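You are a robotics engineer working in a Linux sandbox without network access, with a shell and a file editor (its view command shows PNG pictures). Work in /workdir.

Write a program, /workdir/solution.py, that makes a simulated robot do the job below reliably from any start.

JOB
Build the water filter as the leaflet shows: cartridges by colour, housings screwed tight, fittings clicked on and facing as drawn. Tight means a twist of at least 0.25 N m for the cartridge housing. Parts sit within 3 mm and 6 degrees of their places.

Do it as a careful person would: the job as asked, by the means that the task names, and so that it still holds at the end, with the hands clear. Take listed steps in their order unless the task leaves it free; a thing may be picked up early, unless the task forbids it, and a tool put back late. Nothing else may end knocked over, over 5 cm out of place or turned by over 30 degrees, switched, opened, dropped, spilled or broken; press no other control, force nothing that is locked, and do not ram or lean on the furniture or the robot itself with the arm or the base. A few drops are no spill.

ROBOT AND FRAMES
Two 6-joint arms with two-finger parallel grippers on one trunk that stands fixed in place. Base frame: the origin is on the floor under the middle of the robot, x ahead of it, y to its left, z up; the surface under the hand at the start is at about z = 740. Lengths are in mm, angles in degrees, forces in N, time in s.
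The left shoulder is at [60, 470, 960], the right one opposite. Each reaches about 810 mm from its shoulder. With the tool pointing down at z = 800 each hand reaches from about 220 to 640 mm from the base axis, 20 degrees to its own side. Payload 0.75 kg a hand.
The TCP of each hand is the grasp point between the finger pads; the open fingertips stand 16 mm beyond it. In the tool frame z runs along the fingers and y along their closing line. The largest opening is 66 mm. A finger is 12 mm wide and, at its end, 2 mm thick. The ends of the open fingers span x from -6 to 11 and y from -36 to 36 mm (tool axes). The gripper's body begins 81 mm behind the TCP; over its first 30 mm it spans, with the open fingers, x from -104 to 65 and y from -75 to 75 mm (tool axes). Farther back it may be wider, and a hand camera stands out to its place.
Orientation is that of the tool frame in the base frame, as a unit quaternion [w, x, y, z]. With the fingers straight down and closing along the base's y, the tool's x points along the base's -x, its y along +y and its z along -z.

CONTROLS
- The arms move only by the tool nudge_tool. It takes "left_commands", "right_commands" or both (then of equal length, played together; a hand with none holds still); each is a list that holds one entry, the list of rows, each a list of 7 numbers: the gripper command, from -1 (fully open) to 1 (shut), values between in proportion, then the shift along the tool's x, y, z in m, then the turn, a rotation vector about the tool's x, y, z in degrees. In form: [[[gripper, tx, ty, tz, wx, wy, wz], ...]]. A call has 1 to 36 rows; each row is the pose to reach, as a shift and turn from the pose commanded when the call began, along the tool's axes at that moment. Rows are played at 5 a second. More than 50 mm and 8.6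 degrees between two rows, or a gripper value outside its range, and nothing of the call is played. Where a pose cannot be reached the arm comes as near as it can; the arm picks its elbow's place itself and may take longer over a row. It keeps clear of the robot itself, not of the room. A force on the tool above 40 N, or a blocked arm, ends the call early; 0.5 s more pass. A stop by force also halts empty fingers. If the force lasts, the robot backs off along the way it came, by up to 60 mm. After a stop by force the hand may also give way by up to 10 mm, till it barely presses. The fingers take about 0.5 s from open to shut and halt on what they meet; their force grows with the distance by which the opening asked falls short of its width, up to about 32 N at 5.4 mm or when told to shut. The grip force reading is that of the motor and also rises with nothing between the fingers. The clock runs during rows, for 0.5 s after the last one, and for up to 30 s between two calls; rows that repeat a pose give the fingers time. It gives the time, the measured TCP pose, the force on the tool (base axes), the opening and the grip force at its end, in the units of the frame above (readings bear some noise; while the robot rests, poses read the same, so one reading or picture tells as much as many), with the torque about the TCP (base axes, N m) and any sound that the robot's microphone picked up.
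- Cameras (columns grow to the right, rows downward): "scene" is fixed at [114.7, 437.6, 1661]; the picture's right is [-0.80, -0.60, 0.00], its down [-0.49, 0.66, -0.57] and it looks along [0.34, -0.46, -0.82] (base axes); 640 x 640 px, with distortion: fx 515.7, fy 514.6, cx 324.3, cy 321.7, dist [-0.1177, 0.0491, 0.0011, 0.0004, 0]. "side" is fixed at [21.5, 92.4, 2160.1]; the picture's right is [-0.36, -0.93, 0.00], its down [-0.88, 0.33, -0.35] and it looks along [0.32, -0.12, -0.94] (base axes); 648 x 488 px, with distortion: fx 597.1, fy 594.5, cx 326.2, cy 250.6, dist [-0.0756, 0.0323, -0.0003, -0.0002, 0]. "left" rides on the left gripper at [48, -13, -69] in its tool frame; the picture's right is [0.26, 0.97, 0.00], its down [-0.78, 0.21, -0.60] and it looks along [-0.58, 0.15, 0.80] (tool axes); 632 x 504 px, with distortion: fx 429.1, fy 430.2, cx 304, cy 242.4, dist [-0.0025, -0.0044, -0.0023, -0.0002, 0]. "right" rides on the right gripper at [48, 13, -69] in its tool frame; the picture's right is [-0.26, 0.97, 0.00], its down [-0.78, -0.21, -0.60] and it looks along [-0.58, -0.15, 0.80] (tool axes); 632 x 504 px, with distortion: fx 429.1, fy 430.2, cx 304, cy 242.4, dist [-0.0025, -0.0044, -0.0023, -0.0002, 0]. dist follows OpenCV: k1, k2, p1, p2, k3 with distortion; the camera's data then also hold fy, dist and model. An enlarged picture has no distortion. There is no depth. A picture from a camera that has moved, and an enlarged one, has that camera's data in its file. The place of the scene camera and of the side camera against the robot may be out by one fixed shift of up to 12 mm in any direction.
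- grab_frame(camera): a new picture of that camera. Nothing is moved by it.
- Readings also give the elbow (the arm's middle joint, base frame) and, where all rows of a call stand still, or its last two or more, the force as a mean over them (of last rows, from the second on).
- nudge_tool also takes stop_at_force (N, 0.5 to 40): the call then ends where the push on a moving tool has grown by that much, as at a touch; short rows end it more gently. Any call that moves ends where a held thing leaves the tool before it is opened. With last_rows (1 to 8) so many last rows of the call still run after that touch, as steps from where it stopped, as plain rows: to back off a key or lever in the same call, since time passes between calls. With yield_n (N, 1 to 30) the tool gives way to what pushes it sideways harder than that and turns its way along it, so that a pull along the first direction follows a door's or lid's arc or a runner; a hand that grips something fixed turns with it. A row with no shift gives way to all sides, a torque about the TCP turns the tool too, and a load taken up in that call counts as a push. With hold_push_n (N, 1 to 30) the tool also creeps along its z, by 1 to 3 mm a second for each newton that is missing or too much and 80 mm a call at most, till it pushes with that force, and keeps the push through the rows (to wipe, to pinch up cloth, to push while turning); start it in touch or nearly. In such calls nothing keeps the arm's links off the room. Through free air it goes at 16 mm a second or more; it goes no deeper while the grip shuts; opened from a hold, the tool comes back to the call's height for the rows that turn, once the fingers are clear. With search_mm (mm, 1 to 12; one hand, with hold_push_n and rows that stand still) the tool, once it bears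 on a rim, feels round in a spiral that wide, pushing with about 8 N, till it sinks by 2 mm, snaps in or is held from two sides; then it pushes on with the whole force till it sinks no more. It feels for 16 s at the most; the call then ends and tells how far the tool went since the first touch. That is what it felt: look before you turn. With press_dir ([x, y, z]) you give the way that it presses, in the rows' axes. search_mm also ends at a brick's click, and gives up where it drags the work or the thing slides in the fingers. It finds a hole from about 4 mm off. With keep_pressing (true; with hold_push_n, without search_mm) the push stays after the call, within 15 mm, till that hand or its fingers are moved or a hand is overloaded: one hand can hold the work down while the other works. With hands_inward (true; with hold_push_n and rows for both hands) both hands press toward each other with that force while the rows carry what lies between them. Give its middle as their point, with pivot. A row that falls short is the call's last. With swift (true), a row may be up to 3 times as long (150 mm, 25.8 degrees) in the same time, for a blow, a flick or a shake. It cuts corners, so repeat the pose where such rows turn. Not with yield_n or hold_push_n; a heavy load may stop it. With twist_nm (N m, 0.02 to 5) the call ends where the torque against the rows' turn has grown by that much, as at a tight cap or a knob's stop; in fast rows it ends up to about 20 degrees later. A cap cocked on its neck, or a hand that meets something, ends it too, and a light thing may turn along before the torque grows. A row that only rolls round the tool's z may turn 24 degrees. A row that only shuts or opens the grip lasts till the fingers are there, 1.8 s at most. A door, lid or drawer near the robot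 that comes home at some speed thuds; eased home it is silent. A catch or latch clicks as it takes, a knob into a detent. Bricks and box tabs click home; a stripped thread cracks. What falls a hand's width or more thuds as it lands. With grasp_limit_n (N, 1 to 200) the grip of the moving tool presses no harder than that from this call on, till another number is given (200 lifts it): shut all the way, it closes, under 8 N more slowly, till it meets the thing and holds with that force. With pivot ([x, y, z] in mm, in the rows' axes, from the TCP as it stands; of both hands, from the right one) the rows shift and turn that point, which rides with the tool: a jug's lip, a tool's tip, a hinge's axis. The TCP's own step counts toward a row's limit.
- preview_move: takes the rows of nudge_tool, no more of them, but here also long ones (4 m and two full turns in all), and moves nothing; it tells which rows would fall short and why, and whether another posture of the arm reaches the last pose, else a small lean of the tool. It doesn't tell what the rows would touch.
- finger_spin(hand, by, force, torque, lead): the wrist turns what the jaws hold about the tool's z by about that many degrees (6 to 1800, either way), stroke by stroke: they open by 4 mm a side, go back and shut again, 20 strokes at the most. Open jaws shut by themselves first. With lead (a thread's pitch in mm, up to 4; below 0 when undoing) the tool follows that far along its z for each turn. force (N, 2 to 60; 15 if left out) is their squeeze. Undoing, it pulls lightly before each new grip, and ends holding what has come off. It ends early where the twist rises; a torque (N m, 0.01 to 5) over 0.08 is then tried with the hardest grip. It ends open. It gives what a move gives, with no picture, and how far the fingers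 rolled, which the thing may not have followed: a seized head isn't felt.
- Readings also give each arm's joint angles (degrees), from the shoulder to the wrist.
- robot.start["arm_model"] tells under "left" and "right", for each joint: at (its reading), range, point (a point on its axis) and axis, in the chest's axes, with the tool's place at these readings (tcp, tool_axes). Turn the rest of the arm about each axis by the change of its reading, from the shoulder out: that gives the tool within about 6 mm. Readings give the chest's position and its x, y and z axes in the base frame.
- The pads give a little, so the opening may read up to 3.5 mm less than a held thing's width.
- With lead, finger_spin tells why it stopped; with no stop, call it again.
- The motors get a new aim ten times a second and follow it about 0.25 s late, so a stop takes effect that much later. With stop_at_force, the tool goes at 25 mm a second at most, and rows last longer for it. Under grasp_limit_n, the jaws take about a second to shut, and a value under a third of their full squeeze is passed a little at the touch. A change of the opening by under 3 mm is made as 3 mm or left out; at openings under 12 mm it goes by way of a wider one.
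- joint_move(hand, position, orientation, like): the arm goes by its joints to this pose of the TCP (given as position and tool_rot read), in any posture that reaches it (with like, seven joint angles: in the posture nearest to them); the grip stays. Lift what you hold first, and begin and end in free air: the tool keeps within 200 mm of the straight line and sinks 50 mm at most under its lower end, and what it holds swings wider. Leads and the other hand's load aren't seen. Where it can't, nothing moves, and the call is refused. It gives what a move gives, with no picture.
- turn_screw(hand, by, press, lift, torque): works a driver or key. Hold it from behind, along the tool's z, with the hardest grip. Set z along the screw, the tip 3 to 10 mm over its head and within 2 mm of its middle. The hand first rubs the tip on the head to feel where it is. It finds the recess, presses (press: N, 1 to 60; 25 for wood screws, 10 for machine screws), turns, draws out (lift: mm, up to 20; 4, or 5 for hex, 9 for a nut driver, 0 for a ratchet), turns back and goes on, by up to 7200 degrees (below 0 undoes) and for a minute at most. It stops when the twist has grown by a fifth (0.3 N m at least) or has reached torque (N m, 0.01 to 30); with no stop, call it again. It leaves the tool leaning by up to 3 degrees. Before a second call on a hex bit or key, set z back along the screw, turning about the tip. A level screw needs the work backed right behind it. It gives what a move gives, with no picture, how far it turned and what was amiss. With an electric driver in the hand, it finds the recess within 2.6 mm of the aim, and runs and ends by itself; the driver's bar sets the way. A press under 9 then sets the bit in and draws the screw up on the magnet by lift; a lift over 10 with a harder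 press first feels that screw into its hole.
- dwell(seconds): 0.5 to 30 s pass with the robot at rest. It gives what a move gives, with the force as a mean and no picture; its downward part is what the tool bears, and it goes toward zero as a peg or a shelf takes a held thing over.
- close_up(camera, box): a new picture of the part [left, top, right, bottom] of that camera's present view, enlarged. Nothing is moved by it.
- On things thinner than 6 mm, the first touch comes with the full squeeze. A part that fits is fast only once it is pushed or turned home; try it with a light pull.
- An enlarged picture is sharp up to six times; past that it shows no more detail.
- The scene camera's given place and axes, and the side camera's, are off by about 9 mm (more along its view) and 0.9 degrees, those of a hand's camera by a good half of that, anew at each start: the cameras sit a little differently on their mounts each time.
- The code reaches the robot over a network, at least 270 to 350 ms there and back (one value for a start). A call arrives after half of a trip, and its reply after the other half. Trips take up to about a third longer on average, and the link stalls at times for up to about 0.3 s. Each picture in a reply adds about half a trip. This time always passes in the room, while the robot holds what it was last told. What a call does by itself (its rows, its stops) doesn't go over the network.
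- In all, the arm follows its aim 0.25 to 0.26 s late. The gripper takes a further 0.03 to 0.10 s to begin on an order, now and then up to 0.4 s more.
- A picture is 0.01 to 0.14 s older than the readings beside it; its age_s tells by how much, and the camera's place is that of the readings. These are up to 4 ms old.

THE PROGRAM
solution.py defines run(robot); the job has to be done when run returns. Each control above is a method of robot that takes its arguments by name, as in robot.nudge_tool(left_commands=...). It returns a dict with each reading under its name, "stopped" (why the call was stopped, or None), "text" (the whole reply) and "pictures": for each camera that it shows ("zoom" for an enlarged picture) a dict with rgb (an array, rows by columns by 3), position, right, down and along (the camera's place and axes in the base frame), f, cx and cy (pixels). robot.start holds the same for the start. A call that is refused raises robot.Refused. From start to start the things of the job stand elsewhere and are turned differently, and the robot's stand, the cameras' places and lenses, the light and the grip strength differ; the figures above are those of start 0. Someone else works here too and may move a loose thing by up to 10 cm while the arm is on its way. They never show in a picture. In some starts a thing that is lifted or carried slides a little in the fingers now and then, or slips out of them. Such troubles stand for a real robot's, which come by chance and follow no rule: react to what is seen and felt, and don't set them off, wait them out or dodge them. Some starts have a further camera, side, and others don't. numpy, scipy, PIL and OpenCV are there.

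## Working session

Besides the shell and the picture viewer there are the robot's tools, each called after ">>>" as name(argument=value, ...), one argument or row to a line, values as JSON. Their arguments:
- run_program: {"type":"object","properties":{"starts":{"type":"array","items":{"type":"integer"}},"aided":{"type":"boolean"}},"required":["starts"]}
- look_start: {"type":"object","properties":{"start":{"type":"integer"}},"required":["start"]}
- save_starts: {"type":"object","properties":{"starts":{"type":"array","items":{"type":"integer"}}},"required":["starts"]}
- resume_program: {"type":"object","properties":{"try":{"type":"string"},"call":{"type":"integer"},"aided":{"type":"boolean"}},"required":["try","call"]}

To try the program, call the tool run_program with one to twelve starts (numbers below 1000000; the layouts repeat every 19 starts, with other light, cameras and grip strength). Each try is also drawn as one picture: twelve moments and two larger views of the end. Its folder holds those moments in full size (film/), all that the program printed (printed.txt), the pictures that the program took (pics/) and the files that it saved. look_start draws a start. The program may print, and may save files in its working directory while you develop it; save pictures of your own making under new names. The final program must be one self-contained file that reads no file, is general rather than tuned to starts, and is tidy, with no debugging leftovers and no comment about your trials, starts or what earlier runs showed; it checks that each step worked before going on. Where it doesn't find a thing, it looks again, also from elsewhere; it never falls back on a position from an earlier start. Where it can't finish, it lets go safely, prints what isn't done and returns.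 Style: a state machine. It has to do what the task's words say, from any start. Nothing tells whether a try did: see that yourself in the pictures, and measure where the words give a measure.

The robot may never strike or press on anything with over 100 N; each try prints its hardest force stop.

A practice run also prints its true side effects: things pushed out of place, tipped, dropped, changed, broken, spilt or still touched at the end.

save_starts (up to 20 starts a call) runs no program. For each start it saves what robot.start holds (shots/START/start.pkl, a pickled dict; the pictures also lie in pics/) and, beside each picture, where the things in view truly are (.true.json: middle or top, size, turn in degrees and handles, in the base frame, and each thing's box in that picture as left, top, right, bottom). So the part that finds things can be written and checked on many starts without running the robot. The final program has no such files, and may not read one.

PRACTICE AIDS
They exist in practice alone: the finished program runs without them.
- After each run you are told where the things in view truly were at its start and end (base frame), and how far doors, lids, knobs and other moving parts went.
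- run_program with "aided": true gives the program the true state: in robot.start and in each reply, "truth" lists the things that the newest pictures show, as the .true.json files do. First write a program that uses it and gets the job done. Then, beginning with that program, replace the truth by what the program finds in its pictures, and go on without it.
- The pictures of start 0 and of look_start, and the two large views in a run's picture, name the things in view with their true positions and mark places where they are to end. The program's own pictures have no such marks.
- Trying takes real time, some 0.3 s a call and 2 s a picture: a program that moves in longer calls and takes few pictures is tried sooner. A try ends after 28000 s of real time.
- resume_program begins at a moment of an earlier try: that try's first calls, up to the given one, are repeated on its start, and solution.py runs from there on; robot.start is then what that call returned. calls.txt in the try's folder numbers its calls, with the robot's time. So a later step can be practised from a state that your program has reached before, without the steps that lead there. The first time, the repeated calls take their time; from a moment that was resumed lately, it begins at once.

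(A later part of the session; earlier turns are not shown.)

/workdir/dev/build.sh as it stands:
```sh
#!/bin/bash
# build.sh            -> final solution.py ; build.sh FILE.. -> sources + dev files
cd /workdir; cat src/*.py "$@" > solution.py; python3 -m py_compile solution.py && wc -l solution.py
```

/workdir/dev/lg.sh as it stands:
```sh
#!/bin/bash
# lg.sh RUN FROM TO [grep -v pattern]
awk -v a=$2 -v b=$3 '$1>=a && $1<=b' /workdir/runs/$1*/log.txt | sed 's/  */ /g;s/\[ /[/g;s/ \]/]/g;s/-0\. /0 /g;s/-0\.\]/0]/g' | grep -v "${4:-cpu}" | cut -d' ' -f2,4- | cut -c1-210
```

```bash
cd /workdir; cat src/i_planner.py; cat dev/synth.py; cat dev/t52.py
```

```text
# ---------------------------------------------------------------- planning

BACK = 45.0
BULGES = np.array([[-104, 0, -120], [68, 0, -85], [0, 76, -85], [0, -76, -85]])


# Where a thing may be gripped: point, closing lines, width, depth on the pads, cost.
SITES = {
    **{name: [((0, 0, 73), [Y], 36, 6, 0), ((0, 0, 46), [Y], 36, 6, 0.6)] for name in STATIONS},
    "housing": [((0, 0, 100), [Y], 55, 6, 0), ((0, 0, 58), [Y], 50.5, 6, 0.3), ((0, 0, 58), [Y], 50.5, 12, 0.9),
                ((0, 0, 8), [Y], 55.4, 8, 0.7)],
    "seal": [((0, 24.8, 2.3), [Y], 6, 10.5, 0), ((0, 24.8, 2.3), [Y], 6, 13.5, 1.5)],
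    "plug": [((0, 0, 15.5), [Y], 22.8, 12.5, 0), ((0, 0, 17), [Y], 22.8, 13, 0.5), ((0, 0, 12.5), [Y], 22.8, 12.5, 1)],
    "strainer": [((0, 0, 18), [Y], 19.6, 12.5, 0), ((0, 0, 19.5), [Y], 19.6, 13, 0.5), ((0, 0, 15.5), [Y], 19.6, 12.5, 1)],
    "cap": [((0, 0, 14), [Y], 29, 9, 0), ((0, 0, 19), [Y], 29, 13, 0.8)],
    "collar": [((0, 0, 5.5), [Y], 35.6, 12.5, 0), ((0, 0, 7), [Y], 35.6, 13, 0.5)],
    "gauge": [((0, 0, 45), [X], 42, 10.5, 0), ((0, 0, 47), [Y], 16.2, 8, 0), ((0, 0, 12), round_z(), 26, 11, 0.6),
              ((0, 0, 45), round_y(-50, -35, -18, 18, 35, 50), 42, 11.5, 0.5)],
    "elbow": [((0, 0, 29), round_z(75, 90, 105), 31, 8, 0), ((-8, 0, 33.8), [X], 47.3, 12.5, 0.8),
              ((0, 0, 13), round_z(), 31, 10, 0.4), ((0, 0, 22), [Z], 44, 10, 0.8)],
    "faucet": [((0, 0, 40), round_z(), 10.8, 11.5, 0), ((0, 0, 52), round_z(), 10.8, 11.5, 0.5),
               ((0, 0, 80), round_z(), 10.8, 12, 0.9), ((0, 0, 17), round_z(), 32, 9, 0),
               ((33, 0, 124.8), [Z], 10.8, 12.5, 3)],
}
STOPOVER_RESTS = {"elbow": [0, 1, 2], "strainer": [0, 1, 2], "faucet": [1, 2], "seal": [0], "collar": [0]}


@lru_cache(None)
def hand_cloud(hand, opening):
    """Points on a hand, and for each the margin that it has to keep."""
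    solids = hand_shape(hand, opening).solids
    points = np.vstack([solid.surface(7.0 if index < 2 else 18.0) for index, solid in enumerate(solids)])
    points = points[(points[:, 2] > -25) | (np.arange(len(points)) % 3 == 0) | (points[:, 2] < -74)]
    points = np.random.default_rng(0).permutation(points).astype(np.float32)
    return points, (points[:, 2] < -25).astype(int)


@lru_cache(None)
def grasps(kind):
    """Tool poses in the frame of a thing that the open hand can enter, with width, opening and cost."""
    shape, found = SHAPES[kind], []
    for point, lines, width, depth, cost in SITES[kind]:
        opening = min(round(width) + (8 if kind == "seal" else 12), OPEN)
        points = hand_shape("left", opening).cloud
        points = np.vstack([points[points[:, 2] > -130] - Z * back for back in (0, 12, 25)])
        shut = fingers_shape(round(width) + 4).cloud
        margin = np.where((shut[:, 2] < -12) & (kind == "elbow"), 3.5, 0.5)
        for line, slant, flip in product(lines, range(-180, 180, 5 if kind in ROUND else 10), (0, 180)):
            R = align(Y, line) @ about(1, 180 + slant) @ about(2, flip)
            T = pose(point - R @ [TIP[0], 0, depth], R)
            if (shape.distance(apply(T, shut)) > margin).all() and shape.distance(apply(T, points)).min() > 2.5:
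                found.append((T, width, opening, cost))
    return tuple(map(np.array, zip(*found)))


def clearance_cost(hand, tools, opening, terrain):
    """The cost of the hand's nearness to things at these poses; infinite where it would touch."""
    points, margins = hand_cloud(hand, opening)
    cost = np.zeros(len(tools))
    for part in (slice(0, 40), slice(40, None)):
        for index in np.array_split(np.flatnonzero(cost < np.inf), len(tools) // 600 + 1):
            at = apply(tools[index].astype(np.float32), points[part])
            for wider, (least, price) in enumerate((((-2.6, 3), np.inf), ((0.5, 7), 1.2), ((1.5, 14), 0.4))):
                near = (terrain.gap(at, margins[part] + wider) < np.take(least, margins[part])).any(1)
                cost[index[near]] = np.maximum(cost[index[near]], price)
                index, at = index[~near], at[~near]
    return cost


def forearm_gap(hand, q, terrain):
    """How far the forearm stays above the things."""
    _, elbow, wrist, _ = chain(hand, q)
    return terrain.gap(np.linspace(wrist, elbow, 10)[1:7], 3).min(0) - 40


def posture_cost(arm, tools):
    """The cost of the arm's posture at these poses; infinite where it has none."""
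    q = arm.joints(tools)
    lean = angle(tools[..., :3, 2], -Z)
    gaze = angle(tools[..., :3, :3] @ arm.mount[:3, 2], -Z)
    cost = ((lean / 50) ** 2 + (np.maximum(gaze - 60, 0) / 35) ** 2 + (tools[..., 2, 1] / 0.45) ** 2
            + (np.maximum(62 - q[..., 2], 0) / 20) ** 2
            + (np.maximum(28 - q[..., 4], 0) / 12) ** 2 + (np.maximum(12 - joint_margin(q), 0) / 8) ** 2)
    cramped = norm(apply(tools, BULGES) - SHOULDER[arm.hand]).min(-1) < 115
    return np.where((joint_margin(q) > 1.5) & (lean < 95) & ~cramped, cost, np.inf)


def snag_cost(tools, snags):
    """The cost of poses that are like those at which things have gone wrong more than once."""
    alike = sum(np.exp(-(((tools - T)[:, :3] / [0.6, 0.6, 0.6, 70]) ** 2).sum((1, 2))) for T in snags)
    return 3 * np.maximum(alike - 1, 0)


def tool_cost(arm, tools, opening, lift, terrain):
    """The cost of working at these poses, coming along the tool and leaving upward or the other way round."""
    cost = posture_cost(arm, tools) + snag_cost(tools, terrain.snags)
    index = np.flatnonzero(cost < np.inf)
    behind = tools[index] @ pose(-Z * BACK)
    reached = np.minimum(joint_margin(arm.joints(behind)), joint_margin(arm.joints(shifted(tools[index], Z * lift))))
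    cost[index[(reached < 0.5) | (forearm_gap(arm.hand, arm.joints(tools[index]), terrain) < 0)]] = np.inf
    for back in (0, BACK):
        index = np.flatnonzero(cost < np.inf)
        cost[index] += clearance_cost(arm.hand, tools[index] @ pose(-Z * back), opening, terrain)
    return cost


class Places:
    """Places for a thing, each with the poses that are as good as one another there."""

    def __init__(self, poses, travel=0.0, host=None, cost=0.0):
        self.poses, self.travel, self.host, self.cost = np.array(poses), travel, host, cost

    def costs(self, arm, holds, openings, terrain):
        """The cost of each place, pose and hold."""
        cost = np.full((*self.poses.shape[:2], len(holds)), np.inf)
        tilts = (self.poses[0, :, None] @ holds)[..., 2, :3]
        level = ((abs(tilts[..., 1]) < 0.66) & (tilts[..., 2] < 0.1)).any(0)
        for opening in set(openings[level]):
            index = np.flatnonzero(level & (openings == opening))
            tools = self.poses[:, :, None] @ holds[index]
            cost[..., index] = tool_cost(arm, tools.reshape(-1, 4, 4), opening, self.travel + 25,
                                         terrain).reshape(tools.shape[:3])
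        return cost


def equivalents(kind, T, step=10):
    """The poses that look like T: a round thing may be turned about its axis."""
    if kind not in ROUND:
        return T[None]
    if abs(T[2, 2]) > 0.9:
        return T @ pose(R=about(2, np.arange(0, 360, step)))
    across = unit(np.cross(Z, T[:3, 2]))
    return pose(T[:3, 3], np.c_[np.cross(across, T[:3, 2]), across, T[:3, 2]] @ about(2, np.arange(-40, 41, 10)))


def stopovers(world, thing, terrain, away_from=None):
    """Places on the table, or on the stand, where a thing can wait."""
    kind, turns = thing.kind, pose(R=about(2, np.arange(0, 360, 30)))
    room = np.minimum(terrain.room[::2, ::2], world.inland - 25)
    room[(PLACES[..., 0] < 280) | (np.min([norm(PLACES - at[:2]) for at in SHOULDER.values()], 0) > 620)] = 0
    if away_from is not None:
        room[norm(PLACES - away_from[:2]) < 190] = 0
    spots = []
    while room.max() > 25 and len(spots) < 70:
        spots.append(PLACES[np.unravel_index(room.argmax(), room.shape)])
        room[norm(PLACES - spots[-1]) < 35 + 0.1 * abs(spots[-1][1])] = 0
    spots = pose(np.c_[np.reshape(spots, (-1, 2)), np.full(len(spots), TABLE)])
    found = []
    for index in STOPOVER_RESTS.get(kind, [0, 1]):
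        poses = shifted(spots[:, None] @ turns @ RESTS[kind][index], Z * 3 * (kind == "seal"))
        points = apply(poses, thing.shape.cloud[::3])
        free = (terrain.room[cells(points, 2)] > 12).all(-1) & (world.inland[cells(points)] > 30).all(-1)
        if kind in ROUND and index == 0:
            poses = np.array([equivalents(kind, T, 20) for T in poses[free.all(1), 0]])
        else:
            poses = poses[free][:, None]
        if len(poses):
            inland = world.inland[cells(apply(poses[:, 0], thing.shape.centre))]
            found.append(Places(poses, cost=0.5 * (index > 0) + np.maximum(1 - inland / 160, 0) * 2))
    stand = world.of("stand")[0]
    if kind == "faucet" and stand.pose is not None:
        found.append(Places((levelled(stand.pose, TABLE) @ ON_STAND @ turns)[:, None], STAND_PIN, stand, 1.5))
    return found


class Transfer:
    """One move of a thing: the arm, the hold, the pose it is taken at, and where it goes."""

    def __init__(self, arm, hold, width, opening, source, places, poses, cost):
        self.arm, self.hold, self.width, self.opening = arm, hold, width, opening
        self.source, self.places, self.poses, self.cost = source, places, poses, cost


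def refuge(arm, world, thing, hold, width, opening):
    """The transfer that puts a held thing down where that is easiest, or None."""
    terrain, options = Terrain(world), []
    for places in stopovers(world, thing, terrain):
        for rise in (0, 8):
            raised = Places(shifted(places.poses, Z * rise), places.travel)
            cost = raised.costs(arm, hold[None], np.array([opening]), terrain).min((1, 2)) + places.cost + rise
            options.append((cost.min(), places, raised.poses[cost.argmin()]))
    cost, places, poses = min(options, key=lambda option: option[0], default=(np.inf, None, None))
    return Transfer(arm, hold, width, opening, None, places, poses, cost) if cost < np.inf else None


def pick_cost(arms, thing, terrain):
    """The cost of taking a thing with each of its equivalent poses, each arm and each hold. A housing is
    heavy enough to swing down in fingers that hold it by one end."""
    holds, _, openings, _ = grasps(thing.kind)
    source = Places([equivalents(thing.kind, thing.pose)], thing.travel)
    lever = norm(apply(thing.pose @ holds, TIP / 2)[:, :2] - thing.centre[:2]) * (thing.kind == "housing")
    return np.stack([source.costs(arm, holds, openings, terrain)[0] for arm in arms], 1) + (lever / 27) ** 2


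def plan(arms, world, thing, goal, terrain, ahead=None, away_from=None):
    """The first transfer of the cheapest chain that brings a thing to the goal, or None. Given the
    terrain that lies ahead, the thing is only brought to where it can wait for that time."""
    holds, widths, openings, own = grasps(thing.kind)

    def step(places):
        costs = [places.costs(arm, holds, openings, ahead or terrain).min(1) for arm in arms]
        return np.stack(costs, 1) + np.reshape(places.cost, (-1, 1, 1)) + own

    first = pick_cost(arms, thing, terrain)
    if first.min() == np.inf:
        return None
    stops, onward = [goal], step(goal)
    if ahead or (first.min(0) + onward).min() > 4.5:
        stops += stopovers(world, thing, ahead or terrain, away_from)
        steps = np.concatenate([onward, *map(step, stops[1:])])
        rest = np.r_[0, np.full(len(steps) - 1, np.inf)]
        for _ in range(3):
            rest = np.minimum(rest, 3 + (steps + (steps + rest[:, None, None]).min(0)).min((1, 2)))
        rest[0] = np.inf if ahead else 0
        onward = steps + rest[:, None, None]
    total = first.min(0) + onward
    if total.min() == np.inf:
        return None
    place, hand, hold = np.unravel_index(total.argmin(), total.shape)
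    places, poses = [(places, poses) for places in stops for poses in places.poses][place]
    source = equivalents(thing.kind, thing.pose)[first[:, hand, hold].argmin()]
    return Transfer(arms[hand], holds[hold], widths[hold], openings[hold], source, places, poses, total.min())
"""synth.py [-v] SEED.. : dry runs on made-up layouts, mixed from the 19 known ones"""
from dry import *
L=pickle.load(open('/workdir/dev/layouts.pkl','rb'))
def make(seed):
    rng=np.random.default_rng(seed); k=rng.integers(19); run=L[k][0]
    def edit(W):
        loose=[t for t in W.loose() if t.kind!='seal']; b=W.base.pose[:3,3]
        for t in loose: t.pose=None
        loose.sort(key=lambda t:(t.kind=='faucet',-t.shape.size))
        for t in loose:
            room=Terrain(W).room
            for tries in range(3000):
                _,th,_=L[rng.integers(19)]; Ps=[P for kind,P in th if kind==t.kind]; P=Ps[rng.integers(len(Ps))]
                if t.kind=='faucet': P=pose(np.r_[apply(P,t.shape.centre)[:2],TABLE])@RESTS['faucet'][1+rng.integers(2)]
                P=turned(shifted(P,np.r_[(b-th[0][1][:3,3])[:2]+rng.normal(0,28,2),0]),rng.uniform(0,360),t.shape.centre)
                pts=apply(P,t.shape.cloud); c=apply(P,t.shape.centre)
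                if room[cells(pts,2)].min()>(6 if t.kind in('faucet','housing') else 22) and W.inland[cells(pts)].min()>25 and pts[:,0].min()>240 and min(norm(c[:2]-s[:2]) for s in SHOULDER.values())<722: break
            t.pose=P
    return k,job_from(run,edit)
if __name__=='__main__':
    v='-v' in sys.argv
    for seed in [int(a) for a in sys.argv[1:] if a!='-v']:
        t0=time.time(); k,job=make(seed); print(seed,k,dry(job,v),f'({time.time()-t0:.0f}s)',flush=True)
"""t52.py SEED.. : runs a synthetic layout to its dead end, saves the state and draws it"""
from synth import *
col=dict(base=(255,255,255),leaflet=(200,200,160),rack=(160,110,60),seal=(255,0,0),housing=(60,120,255),plug=(0,255,0),cap=(0,255,255),gauge=(255,200,0),strainer=(255,255,0),resin=(255,128,0),carbon=(130,130,130),sediment=(240,220,170),elbow=(255,0,255),faucet=(180,255,200),stand=(120,60,160),collar=(255,170,170))
def plot(W,title=''):
    S=0.5; im=np.zeros((380,760,3),np.uint8); px=lambda P:np.stack([(720-P[...,1])*S,(940-P[...,0])*S],-1).astype(np.int32)
    for s in SHOULDER.values(): cv2.circle(im,tuple(px(s).tolist()),int(720*S),(70,70,70),1)
    for t in W.known():
        P=px(apply(t.pose,t.shape.cloud))
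        if t.kind in FACING:
            for p in P: cv2.circle(im,tuple(p.tolist()),0,col[t.kind],-1)
        else: cv2.polylines(im,[cv2.convexHull(P)],True,col[t.kind],1)
    cv2.putText(im,title,(4,16),0,.5,(255,255,255),1); return im
if __name__=='__main__':
    ims=[]
    for seed in map(int,sys.argv[1:]):
        k,job=make(seed); W=job.world; ims.append(plot(W,str(seed))); arms=job.worker.arms
        for t in W.loose():
            if t.kind!='seal':
                c=pick_cost(arms,t,Terrain(W,t)).min(); c0=pick_cost(arms,t,Terrain(W,*W.loose())).min()
                if c>4: print(seed,t.kind,t.centre.round(),'r',min(norm(t.centre[:2]-s[:2]) for s in SHOULDER.values()).round(),f'pick {c:.1f} alone {c0:.1f}')
    mont(ims,'/workdir/v/a.png',2)
```

```bash
cd /workdir; pkill -f synth.py; echo '{"mishaps":12,"resume":"/workdir/runs/056_start108/c0546.pkl"}' > dev/cfg.json; dev/build.sh dev/h.py; cat dev/h.py; grep -n "" runs/056_start108/log.txt | sed -n 1,5p; dev/lg.sh 056_start108 500 700 | head -60
```

```text
2861 solution.py


# ---- dev harness
import pickle, os, time, json, sys, traceback
np.set_printoptions(precision=1,suppress=True,linewidth=220,legacy='1.25')
CFG=json.load(open('/workdir/dev/cfg.json')); CFG.update(CFG.get(os.getcwd().split('start')[-1],{}))
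LOGF=open('log.txt','a'); DEV={'n':0,'t':0,'p':0,'last':None}
def log(*a): print(f"{DEV['n']:4d} {DEV['t']:5.0f}",*a,file=LOGF,flush=True)
def overlay(v,items,name,others=()):
    im=v.rgb.copy()
    for (sh,T),col in zip(items,((255,0,255),(0,255,255),(255,255,0))):
        for u in Outline(v,sh,T,others).pixels: cv2.circle(im,(int(u[0]*16),int(u[1]*16)),14,col,-1,cv2.LINE_AA,4)
    cv2.imwrite(f"p{DEV['n']:04d}{name}.jpg",im[...,::-1],[cv2.IMWRITE_JPEG_QUALITY,88])
class Counted:
    def __init__(s,robot): s.r=robot; s.start=robot.start; s.Refused=robot.Refused
    def __getattr__(s,k):
        def f(**a):
            r=getattr(s.r,k)(**a); DEV['n']+=1; DEV['t']=r.get('time',DEV['t'])
            if 'truth' in r and r['truth']: DEV['truth']=r['truth']
            if 'left_position' in r:
                DEV['last']=r
                extra=[l[:200] for l in r['text'].split('\n') if (not l.startswith(('left','right','time','chest','truth','stop')) or 'reach' in l) and l.strip()]
                if k=='nudge_tool' and (extra or r['stopped']): log('   !!',r['stopped'] or '',*extra)
            return r
        return f
def snapshot(job):
    w=job.worker; W=job.world
    return dict(n=DEV['n'],t=DEV['t'],arms=[{k:v for k,v in a.__dict__.items() if k!='rig'} for a in w.arms],arm=w.arms.index(w.arm),
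        scene=[dict(rgb=v.rgb[:16,:16],f=v.focal[0],fy=v.focal[1],cx=v.middle[0],cy=v.middle[1],dist=v.lens,position=v.eye,right=v.pose[:3,0],down=v.pose[:3,1],along=v.pose[:3,2],size=v.size,wood=v.wood,known=w.scene_known) for v in [w.rig.scene]][0],
        things=[(t.pose,t.travel,(t.seat.kind,t.seat.local,t.seat.thing is t) if t.seat else None) for t in W.things],inland=W.inland,base0=DEV.get('base0'),kinds=[s.kind for s in job.seats],last=getattr(job,'last_place',None))
def restore(robot,d):
    job=Job.__new__(Job); w=Worker.__new__(Worker); rig=Rig.__new__(Rig); rig.robot=robot; rig.clicked=False; rig.scene=View(d['scene']); rig.scene.size=d['scene']['size']; rig.scene.wood=d['scene'].get('wood',np.float32([.23,-.37,5])); rig.arms={}
    for a in d['arms']:
        arm=rig.arms[a['hand']]=Arm.__new__(Arm); arm.__dict__={'doubt':3.0,'wood':np.float32([.23,-.37,5]),**a,'rig':rig}
    R=Rig; globals()['Rig']=lambda robot: rig
    job.__init__(robot); globals()['Rig']=R
    job.worker.scene_known=d['scene']['known']; job.worker.arm=job.worker.arms[d['arm']]; W=job.world; W.inland=d['inland']; DEV.update(n=d['n'],t=d['t'],base0=d['base0']); job.last_place=d['last']
    job.seats=leaflet(d['base0'])
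    for t,(P,tr,k) in zip(W.things,d['things']):
        t.pose,t.travel=P,tr
        if k is not None: t.seat=min((s for s in job.seats if s.kind==k[0]),key=lambda s:norm(s.local[:3,3]-k[1][:3,3])); t.seat.thing=t if len(k)<3 or k[2] else None
    return job
def patch(cls,name):
    def deco(f):
        old=getattr(cls,name)
        def new(self,*a,**k): return f(old,self,*a,**k)
        new.__name__=name; setattr(cls,name,new)
    return deco
_best=best; _fit=fit_pose; _judge=judge; LAST={}
def fit_pose(*a,**k):
    f=_fit(*a,**k); LAST.setdefault('fits',[]).append(f); return f
def judge(*a,**k):
    f=_judge(*a,**k); LAST.setdefault('judged',[]).append(f); return f
def top(key):
    fs=LAST.pop(key,[]); return (_best(fs),len(fs)) if fs else (Fit(np.eye(4)),0)
FR=[]; LOOKS=[]
@patch(Arm,'send')
def _(old,s,aims,**o):
    a0,q0=s.aim.copy(),s.q.copy(); ok=False
    try: old(s,aims,**o); ok=True
    finally: FR.append((s.hand,DEV['n'],DEV['t'],a0,np.array(aims),q0,s.q.copy(),ok,s.force,s.torque))
@patch(Arm,'look')
def _(old,s,*a):
    LAST.clear(); LAST['view']=v=old(s,*a); w=DEV.get('worker')
    if w and w.world.surveyed: LOOKS.append(dict(n=DEV['n'],hand=s.hand,pose=v.pose,tool=s.tool,width=s.width,jpg=cv2.imencode('.jpg',v.rgb[...,::-1],[cv2.IMWRITE_JPEG_QUALITY,97])[1],wood=v.wood,focal=v.focal,middle=v.middle,lens=v.lens,things=[(t.kind,t.pose) for t in w.world.things],load=(w.load.kind,w.load_pose) if w.load else None))
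    return v
@patch(Rig,'overlook')
def _(old,r,*a):
    LAST.clear(); LAST['view']=v=old(r,*a); w=DEV.get('worker'); s=w.arm
    LOOKS.append(dict(n=DEV['n'],far=True,hand=s.hand,pose=v.pose,tool=s.tool,width=s.width,jpg=cv2.imencode('.jpg',v.rgb[...,::-1],[cv2.IMWRITE_JPEG_QUALITY,97])[1],wood=v.wood,focal=v.focal,middle=v.middle,lens=v.lens,things=[(t.kind,t.pose) for t in w.world.things],load=(w.load.kind,w.load_pose) if w.load else None))
    return v
_cs=calibrate_scene
def calibrate_scene(rig,base,oth):
    T=rig.scene.pose; ok=_cs(rig,base,oth); f=LAST['fits'][-1]; log(f'scene {ok} q{f.quality:.2f} s{f.seen:.2f}',difference(T,rig.scene.pose)); overlay(LAST['view'],[(SHAPES['base'],f.pose)],'scene'); return ok
@patch(Worker,'observe')
def _(old,s,thing,T):
    try: return old(s,thing,T)
    finally:
        fs=LAST.get('judged',[])+LAST.get('fits',[]); f,n=top('judged'); f=([g for g in fs if g.pose is thing.pose]+[f])[0]; log(f'  observe {thing.kind} q{f.quality:.2f} s{f.seen:.2f} n{n}',difference(T,f.pose,thing.shape.centre)); overlay(LAST['view'],[(thing.shape,f.pose)],'obs_'+thing.kind)
@patch(Worker,'observe_on_pin')
def _(old,s,thing,host,local):
    try: return old(s,thing,host,local)
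    finally:
        f,vs,P=LAST.pop('facing',(None,0,0))
        if f:
            log(f'  PIN {thing.kind} q{f.quality:.2f} s{f.seen:.2f}',difference(P,f.pose)); ims=[]
            for v in vs:
                im=v.rgb.copy()
                for u in Outline(v,thing.shape,f.pose,s.world.others(thing)).pixels: cv2.circle(im,(int(u[0]*16),int(u[1]*16)),11,(255,0,255),-1,cv2.LINE_AA,4)
                ims.append(im[:380,110:510])
            cv2.imwrite(f"p{DEV['n']:04d}pin_{thing.kind}.jpg",np.hstack(ims)[...,::-1])
_facing=facing
def facing(views,shape,P,oth):
    f=_facing(views,shape,P,oth); LAST['facing']=(f,views,P); return f
@patch(Worker,'press_seal')
def _(old,s,seal,local,F):
    high=unit(seal.pose[:3,2]*[-1,-1,0]); old(s,seal,local,F); T=s.arm.tool@pose(Z*BACK); log(f'  pressed F{F} {s.arm.hand} lean {angle(T[:3,2],-Z):.0f} line {angle(T[:3,1],high):.0f}',apply(T,TIP)-(s.world.base.pose@local)[:3,3],FR[-2][8])
@patch(Worker,'centre_seal')
def _(old,s,seal,local):
    M=(s.world.base.pose@local)[:3,3]; out=unit((seal.pose[:3,3]-M)*[1,1,0]); old(s,seal,local); T=s.arm.tool_at(FR[-3][6]); log(f'  centred {s.arm.hand} lean {angle(T[:3,2],-Z):.0f} line {angle(T[:3,1],out):.0f} finger r {33+(apply(T,TIP)-M)@out:.1f}',apply(T,TIP)-M,FR[-3][8])
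@patch(Worker,'press_top')
def _(old,s,thing,local):
    try: old(s,thing,local)
    finally:
        top=apply(s.world.base.pose@local,Z*thing.shape.cloud[:,2].max()); k=max(range(len(FR)-7,len(FR)),key=lambda k:FR[k][8][2]); T=s.arm.tool_at(FR[k][6])
        log(f'  topped {thing.kind} {s.arm.hand} lean {angle(T[:3,2],-Z):.0f} click {s.rig.clicked}',apply(T,TIP)-top,FR[k][8])
@patch(Worker,'regard_load')
def _(old,s,view):
    P=s.load_pose; LAST.pop('fits',0)
    try: return old(s,view)
    finally:
        q=LAST['fits'][0].quality; f,n=top('fits'); log(f'  load {s.load.kind} q{q:.2f}'+(f'/{f.quality:.2f}' if n>1 else ''),f's{f.seen:.2f}',difference(P,s.load_pose),'w',s.arm.width); overlay(view,[(s.load.shape,s.load_pose)],'look_'+s.load.kind)
@patch(Worker,'regard_host')
def _(old,s,view,host):
    P=host.pose; LAST.pop('fits',0)
    try: return old(s,view,host)
    finally:
        f,n=top('fits'); log(f'  host {host.kind} q{f.quality:.2f} s{f.seen:.2f} n{n}',difference(P,f.pose))
        if s.load: overlay(view,[(s.load.shape,s.load_pose),(host.shape,f.pose)],'look_'+s.load.kind,s.world.others(host)+[(s.load.shape,s.load_pose)])
@patch(Worker,'line_up')
def _(old,s,host,local):
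    T=old(s,host,local); log('  rel',difference(T,s.load_pose)); return T
@patch(Worker,'bring')
def _(old,s,T,shift,*a):
    n=DEV['n']; old(s,T,shift,*a); log('  bring',shift,'miss',difference(shifted(T,shift),s.load_pose),'n',DEV['n']-n)
@patch(Worker,'lower')
def _(old,s,T,h,force=0.0):
    try: old(s,T,h,force)
    finally: log(f'  lower {h:.1f} F{force}',difference(T,s.load_pose),'F',s.arm.force,'w',s.arm.width)
@patch(Arm,'jaws')
def _(old,s,w,*a,**k):
    T=s.tool; old(s,w,*a,**k); log(f'  jaws {w} -> {s.width}',difference(T,s.tool,TIP)[:3])
@patch(Worker,'push_home')
def _(old,s,T,F):
    r=old(s,T,F)
    if CFG.get('probe'):
        a=s.arm; a.relax(); H=a.tool; c=s.load_pose[:3,3]
        for d in (8,-8,0):
            a.glide(moved(H,np.r_[0,0,0,0,0,d],c),free=False); log('   twist',d,difference(H,a.tool)[3:],a.torque*100); s.regard_load(a.look())
        a.glide(H,push=Z*5); log('   pull',difference(H,a.tool)[:3],a.force); a.glide(H,free=False)
    return r
@patch(Worker,'turn')
def _(old,s,tools,pace,tw):
    n=len(tw); r=old(s,tools,pace,tw); log('  turn',r,(np.array(tw[n:])*100).round().astype(int),'F',s.arm.force,'lean',angle(tools[0,:3,2],-Z).round(),tools[0,:3,3],s.arm.tool[:3,3]-tools[0,:3,3]); return r
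@patch(Arm,'seek')
def _(old,s):
    T=s.tool; old(s); log('  SEEK',difference(T,s.tool)[:3])
@patch(Worker,'poise_seal')
def _(old,s,local):
    n=DEV['n']; old(s,local); log('  poised',difference(s.world.base.pose@local,s.load_pose),DEV['n']-n,s.arm.force)
@patch(Worker,'inspect')
def _(old,s,views,thing,T,rel):
    f,ok=old(s,views,thing,T,rel); log(f'  check {thing.kind} {ok} q{f.quality:.2f} s{f.seen:.2f}',difference(T,f.pose)); [overlay(v,[(thing.shape,f.pose)],'chk_'+thing.kind,s.world.others(thing)) for v in views[-1:]]; return f,ok
@patch(World,'locate_base')
def _(old,s,views):
    T=s.base.pose; LAST.pop('judged',0); old(s,views); f,n=top('judged'); log(f'  locate q{f.quality:.2f} s{f.seen:.2f}',difference(T,f.pose),'moved' if s.base.pose is not T else '')
@patch(Job,'pick')
def _(old,s):
    t=s.transfer; log(f"TRANSFER {s.thing.kind} {t.arm.hand} from",s.thing.centre.round(),f'tilt {angle(s.thing.pose[:3,2],Z):.0f} at {apply(t.hold,TIP*.7)[2]:.0f} lean {angle((t.source@t.hold)[:3,2],-Z):.0f} w {t.width} ->','SEAT' if t.places is s.goal else 'STAND' if t.places.host else 'table',t.poses[0,:3,3].round(),f'tilt {angle(t.poses[0,:3,2],Z):.0f} lean {angle((t.poses[0]@t.hold)[:3,2],-Z):.0f} cost {t.cost:.1f}')
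    return old(s)
RNG=np.random.default_rng(int(os.getcwd().split('start')[-1].split('_')[0])+CFG.get('seed',0)); HAD=set()
TALLS={*STATIONS,'housing','gauge','elbow','faucet'}
@patch(Worker,'lift')
def _(old,s):
    job=DEV['job']; DEV['drop']=False; kind=s.load.kind; key=(job.seat.kind,*job.seat.local[:2,3])
    if CFG.get('trouble') and key not in HAD and kind in CFG.get('troubled',[kind]) and (job.transfer.places is job.goal or RNG.random()<0.5):
        HAD.add(key); way=CFG['trouble']
        if way=='mix': way='slide' if kind in TALLS and RNG.random()<0.5 else 'drop'
        log('TROUBLE',way,kind)
        if way=='slide':
            a=s.arm; w=a.width; a.jaws(job.transfer.opening); a.settle(shifted(a.tool,Z*15),within=(1.5,1.5),way=Z); a.jaws(0,SQUEEZE.get(kind,200.),6)
            s.load.travel-=15
        else: DEV['drop']=True
    return old(s)
@patch(Worker,'carry')
def _(old,s,t):
    if DEV.pop('drop',0):
        a=s.arm; a.follow(ascent(a.hand,a.q,a.tool[2,3]+RNG.uniform(30,80))[1:]); a.jaws(min(a.width+RNG.uniform(4,12),OPEN)); a.jaws(0,SQUEEZE.get(s.load.kind,200.),6); raise Mishap('let fall')
    return old(s,t)
def pack(v): return dict(pose=v.pose,screens=[(round(v.arm.width),v.screens[0][1])],hand=v.arm.hand,q=v.q,jpg=cv2.imencode('.jpg',v.rgb[...,::-1],[cv2.IMWRITE_JPEG_QUALITY,97])[1],wood=v.wood,focal=v.focal,middle=v.middle,lens=v.lens)
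@patch(World,'find')
def _(old,s,views,*a):
    pickle.dump(dict(views=[pack(v) for v in views],things=[(t.kind,t.pose) for t in s.things],inland=s.inland,args=a),open(f"find{DEV['n']:04d}.pkl",'wb'))
    miss=[t for t in s.things if t.pose is None]; old(s,views,*a)
    if len(miss)<10: log('  find',[(t.kind,None if t.pose is None else t.centre.round().tolist()) for t in miss])
@patch(Job,'survey')
def _(old,s):
    r=old(s); DEV['base0']=s.world.base.pose
    log('found',[(t.kind,None if t.pose is None else t.centre.round().tolist()) for t in s.world.things]); [log(a.hand,a.errors) for a in s.worker.arms]; return r
def audit(job):
    w,W=job.worker,job.world; ims=[]
    for kinds in (('faucet','cap'),('gauge','elbow')):
        ths=[t for t in W.things if t.kind in kinds and t.seat]
        if not ths: continue
        c=ths[0].centre; w.use(min(w.arms,key=lambda a:norm(SHOULDER[a.hand]-c))); views=w.look_round(c,4)
        B=_judge(views,'base',W.base.pose,W.others(W.base)).pose
        for t in ths:
            T=t.seat.pose(B); f=_facing(views,t.shape,T,W.others(t)) if t.kind!='cap' else _fit(views,t.shape,T,np.full(6,.05),W.others(t)); log(f'AUDIT {t.kind} q{f.quality:.2f} s{f.seen:.2f}',difference(T,f.pose))
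        for v in views:
            im=v.rgb.copy()
            for t in ths:
                for u in Outline(v,t.shape,t.seat.pose(B),W.others(t)).pixels: cv2.circle(im,(int(u[0]*16),int(u[1]*16)),11,(255,0,255),-1,cv2.LINE_AA,4)
            ims.append(im[:340,130:500])
    if ims: cv2.imwrite('audit.jpg',np.vstack([np.hstack(ims[k:k+4]) for k in range(0,len(ims)-3,4)])[...,::-1]); w.travel(PARK)
def run(robot):
    robot=Counted(robot); log(os.getcwd())
    if CFG.get('resume'):
        job=restore(robot,pickle.load(open(CFG['resume'],'rb'))); job.survey=job.choose
    else: job=Job(robot)
    DEV['worker']=job.worker; DEV['job']=job
    for name in [n for n in 'survey search choose pick carry set_down mount tighten check recover finish press release locate push accept confirm'.split() if hasattr(job,n)]:
        def wrapped(f=getattr(job,name),name=name):
            if name=='choose':
                if CFG.get('kinds'):
                    job.seats.sort(key=lambda s:s.kind not in CFG['kinds'])
                    if job.mishaps>=5 and job.waiting:
                        s=job.waiting[0]; th=[t for t in job.world.of(s.kind) if not t.seat]; t=([t for t in th if t.pose is None]+[job.thing]*(job.thing in th)+th)[0]
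                        log('GIVEUP',s.kind); print('GIVEUP',s.kind); job.seat,job.thing=s,t; job.accept()
                    if all(s.thing for s in job.seats if s.kind in CFG['kinds']): return None
                pickle.dump(snapshot(job),open(f"c{DEV['n']:04d}.pkl",'wb'))
                if sum(bool(s.thing) for s in job.seats)>=CFG.get('seats',99) or DEV.get('mis',0)>=CFG.get('mishaps',99): return None
            t0=time.process_time()
            if name=='tighten': log('TIGHTEN')
            if name in ('search','recover','press','push'): log(name.upper())
            try: return f()
            except (ValueError,LookupError): log('MISHAP',traceback.format_exc()); DEV['mis']=DEV.get('mis',0)+1; raise
            except Mishap as m: log('MISHAP',name,m); DEV['mis']=DEV.get('mis',0)+1; raise
            finally:
                if time.process_time()-t0>5: log('  cpu',name,round(time.process_time()-t0))
        setattr(job,name,wrapped)
    if CFG.get('resume'): job.survey=job.choose
    try: job.run()
    except Exception: log(traceback.format_exc()); print(traceback.format_exc()[-300:])
    try:
        if CFG.get('audit',1): audit(job)
    except Exception: log(traceback.format_exc())
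    pickle.dump(FR,open('fr.pkl','wb')); pickle.dump(LOOKS,open('looks.pkl','wb'))
    log('END seated',sum(bool(s.thing) for s in job.seats),'mishaps',DEV.get('mis',0)); print('seated',sum(bool(s.thing) for s in job.seats),'of',len(job.seats),'calls',DEV['n'])
1:   0     0 /workdir/runs/056_start108
2:  71   200 scene True q0.83 s1.00 [-20.3  -9.1   5.6   1.3  -1.   -0.3]
3:  71   200 found [('base', [500.0, 65.0, 770.0]), ('leaflet', [807.0, 77.0, 873.0]), ('rack', [476.0, 416.0, 752.0]), ('seal', [504.0, 350.0, 766.0]), ('seal', [499.0, 418.0, 766.0]), ('seal', [494.0, 485.0, 768.0]), ('housing', [572.0, -179.0, 767.0]), ('housing', [572.0, -390.0, 769.0]), ('housing', [444.0, -229.0, 797.0]), ('plug', [298.0, 288.0, 749.0]), ('plug', [369.0, 144.0, 750.0]), ('plug', [692.0, 322.0, 749.0]), ('cap', [682.0, -234.0, 752.0]), ('gauge', [309.0, 49.0, 752.0]), ('strainer', [650.0, 112.0, 751.0]), ('resin', [343.0, 443.0, 783.0]), ('carbon', [286.0, 139.0, 783.0]), ('sediment', [325.0, 237.0, 782.0]), ('elbow', [355.0, -40.0, 754.0]), ('faucet', [472.0, -422.0, 753.0]), ('stand', [419.0, -328.0, 753.0]), ('collar', [271.0, -102.0, 744.0]), ('collar', [527.0, -277.0, 744.0])]
4:  71   200 left [-0.5 -0.1 -0.3  1.8  2.7  1.1 -2.1 -2.8 -2.6  0.1  0.4 -0.  -0.1  2.1 -0.1 -0.2  0.4  0. ]
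5:  71   200 right [-0.5  0.1  0.4  1.7  1.8 -3.9  1.2 -3.8  1.   0.1 -0.2 -0.1  0.1 -2.1  1.3 -0.  -0.1 -0. ]
508 turn (9, 0.0) [10 9 2 5 2 7 13 12 8] F [-9.2 5.2 2.3] lean 25.0 [497.8 64.7 882.8] [2.6 2.8 -0.6]
510 jaws 66.0 -> 66.0 [0.1 0.1 -0.2]
512 jaws 0 -> 54.5 [0.3 0.1 0.1]
521 turn (9, 0.0) [11 5 3 6 4 7 8 10 12] F [-6.9 2.9 1.7] lean 25.0 [497.8 64.8 882.8] [2.4 2.2 -0.7]
523 jaws 66.0 -> 66.0 [0.1 0.1 0.1]
525 jaws 0 -> 54.5 [0.2 -0.3 0.1]
534 turn (9, 0.0) [11 10 5 9 8 2 8 9 10] F [-9.7 6.5 3.3] lean 25.0 [497.8 64.9 882.8] [2.4 2.3 -0.9]
536 jaws 66.0 -> 66.0 [0.1 0 0.]
538 jaws 0 -> 54.5 [0. -0.4 0.1]
539 turn (0, 0.56) [64] F [12.6 -15.3 0.1] lean 25.0 [497.8 65. 882.8] [0.4 0.3 -0.2]
541 jaws 66.0 -> 66.0 [-0.4 -0.2 -0.1]
546 locate q0.70 s0.50 [-1.1 0.3 0.8 0.3 0.1 -0.1] 
546 TRANSFER housing right from [572. -179. 767.] tilt 90 at 58 lean 10 w 50.5 -> table [428. -185. 768.] tilt 90 lean 10 cost 6.3
548 jaws 62.0 -> 62.2 [0. 0. 0.]
550 observe housing q0.65 s0.48 n11 [18.3 -6.8 0.6 0. -0.5 3.8]
550 TRANSFER housing right from [590. -186. 768.] tilt 90 at 58 lean 15 w 50.5 -> table [428. -185. 768.] tilt 90 lean 15 cost 6.3
551 jaws 62.0 -> 62.2 [1.1 0.5 0]
553 observe housing q0.51 s0.64 n11 [-1.2 0 -1.5 -0.1 1. 0.2]
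558 jaws 0 -> 0.0 [2.7 0.9 1.6]
559 jaws 62.0 -> 61.9 [0.2 -0.3 -0.1]
560 MISHAP pick the fingers missed the housing
560 RECOVER
562 jaws 66.0 -> 66.0 [-0.3 0.8 0.3]
568 locate q0.87 s0.84 [-0.3 -0.8 0.3 -0.2 0.1 -0.1] 
568 TRANSFER housing right from [589. -186. 766.] tilt 91 at 58 lean 14 w 50.5 -> table [428. -185. 768.] tilt 90 lean 15 cost 6.3
569 jaws 62.0 -> 61.9 [0.6 -1. 2.4]
572 observe housing q0.57 s0.61 n11 [0.1 -0.3 -0.7 -0.1 0.9 -0.2]
575 jaws 0 -> 0.0 [2.1 0.5 0.1]
576 jaws 62.0 -> 61.9 [0.2 -0.2 -0.1]
577 MISHAP pick the fingers missed the housing
577 RECOVER
579 jaws 66.0 -> 66.0 [-0.9 -1. -1.7]
585 locate q0.84 s0.82 [-0.6 -1.2 0.5 -0.4 -0.1 0.] 
585 TRANSFER housing right from [589. -186. 766.] tilt 92 at 58 lean 13 w 50.5 -> table [428. -185. 768.] tilt 90 lean 15 cost 6.3
586 jaws 62.0 -> 61.9 [-0.4 -2.4 0.4]
589 observe housing q0.56 s0.58 n11 [-0.3 0.2 -0.1 0. -0.1 0.6]
592 jaws 0 -> 0.0 [1.4 0.4 -0.2]
593 jaws 62.0 -> 61.9 [0.7 0.4 0.4]
594 MISHAP pick the fingers missed the housing
594 RECOVER
596 jaws 66.0 -> 65.8 [-0.5 0.7 0.4]
602 locate q0.86 s0.83 [-0.5 -1. 0.5 -0.3 0. 0.] 
602 TRANSFER housing right from [589. -186. 766.] tilt 92 at 58 lean 13 w 50.5 -> table [428. -185. 768.] tilt 90 lean 15 cost 6.3
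603 jaws 62.0 -> 61.9 [0.8 -1. 2.5]
606 observe housing q0.52 s0.62 n11 [-1.3 -0.4 0. 0 0.4 -0.4]
609 jaws 0 -> 0.0 [1.9 -0.4 0.4]
610 jaws 62.0 -> 61.9 [0.5 0 -0.4]
611 MISHAP pick the fingers missed the housing
611 RECOVER
613 jaws 66.0 -> 65.8 [0.1 -0.4 0.2]
619 locate q0.86 s0.83 [-0.3 -1. 0.5 -0.4 0.1 0] 
619 TRANSFER housing right from [587. -187. 766.] tilt 92 at 58 lean 13 w 50.5 -> table [428. -185. 768.] tilt 90 lean 15 cost 6.3
620 jaws 62.0 -> 61.9 [0.7 -1.4 2.2]
623 observe housing q0.55 s0.60 n11 [1.3 0.4 -0.1 0.1 -0.5 -0.1]
626 jaws 0 -> 0.0 [2.1 0.7 0.7]
627 jaws 62.0 -> 61.4 [0.2 -0.3 -0.2]
628 MISHAP pick the fingers missed the housing
628 RECOVER
630 jaws 66.0 -> 65.5 [0. -0.1 0.5]
636 locate q0.83 s0.83 [-0.6 -0.8 0.7 -0.3 0.1 0] 
```

>>> resume_program(
  try="056_start108",
  call=546,
)

```text
start 108: the program ran to its end; ended at 2914 s after 647 calls; force stops 0; side effects: none; picture: runs/057_start108/film.png
truly, at the start (base frame, mm): water filter base middle [509.0, 66.0, 770.0], turned -81.0 degrees; housing seal middle [503.0, 486.0, 766.0], turned -86.0 degrees; sediment cartridge middle [335.0, 238.0, 782.0], turned 15.0 degrees; cartridge plug middle [307.0, 290.0, 750.0], turned 77.0 degrees; housing seal middle [508.0, 418.0, 766.0], turned -86.0 degrees; carbon cartridge middle [295.0, 139.0, 782.0], turned 33.0 degrees; cartridge plug middle [700.0, 322.0, 750.0], turned 70.0 degrees; housing seal middle [512.0, 350.0, 766.0], turned -86.0 degrees; resin cartridge middle [352.0, 443.0, 782.0], turned 73.0 degrees; cartridge plug middle [376.0, 144.0, 750.0], turned 152.0 degrees; inlet strainer middle [659.0, 113.0, 751.0], turned -63.0 degrees; chrome collar middle [535.0, -277.0, 744.0], turned -91.0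 degrees; chrome collar middle [280.0, -102.0, 744.0], turned -129.0 degrees; cartridge housing middle [581.0, -179.0, 768.0], turned 3.0 degrees; cartridge housing middle [581.0, -389.0, 768.0], turned 81.0 degrees; cartridge housing middle [453.0, -228.0, 796.0], turned -95.0 degrees
truly, at the end (base frame, mm): water filter base middle [507.0, 65.0, 770.0], turned -80.0 degrees; housing seal middle [493.0, 148.0, 772.0], turned -46.0 degrees; sediment cartridge middle [493.0, 148.0, 827.0], turned -31.0 degrees; cartridge plug middle [507.0, 65.0, 870.0], turned -83.0 degrees; housing seal middle [521.0, -18.0, 772.0], turned 112.0 degrees; carbon cartridge middle [507.0, 65.0, 827.0], turned 74.0 degrees; cartridge plug middle [494.0, 148.0, 870.0], turned 110.0 degrees; housing seal middle [507.0, 65.0, 772.0], turned -27.0 degrees; resin cartridge middle [521.0, -18.0, 827.0], turned -87.0 degrees; cartridge plug middle [520.0, -17.0, 870.0], turned 39.0 degrees; inlet strainer middle [511.0, 220.0, 783.0], turned -110.0 degrees; chrome collar middle [562.0, -80.0, 774.0], turned -163.0 degrees; chrome collar middle [503.0, -90.0, 774.0], turned 8.0 degrees; cartridge housing middle [493.0, 148.0, 831.0], turned 72.0 degrees; cartridge housing middle [507.0, 65.0, 831.0], turned -178.0 degrees; cartridge housing middle [521.0, -18.0, 831.0], turned 170.0 degrees
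Setback: the housing is not where it was.
A housing is tight with 0.81 N m.
The elbow has clicked on, 0.4 degrees off its line.
The gauge has clicked on, 0.3 degrees off its line.
Setback: the hand is held up.
Setback: the faucet is not seen in the fingers.
Setback: the faucet is not seen in the fingers.
Setback: the hand is held up.
Setback: the faucet is not on its pin.
The faucet has clicked on, 0.6 degrees off its line.
The water filter is built.
seated 19 of 19 calls 1193
```

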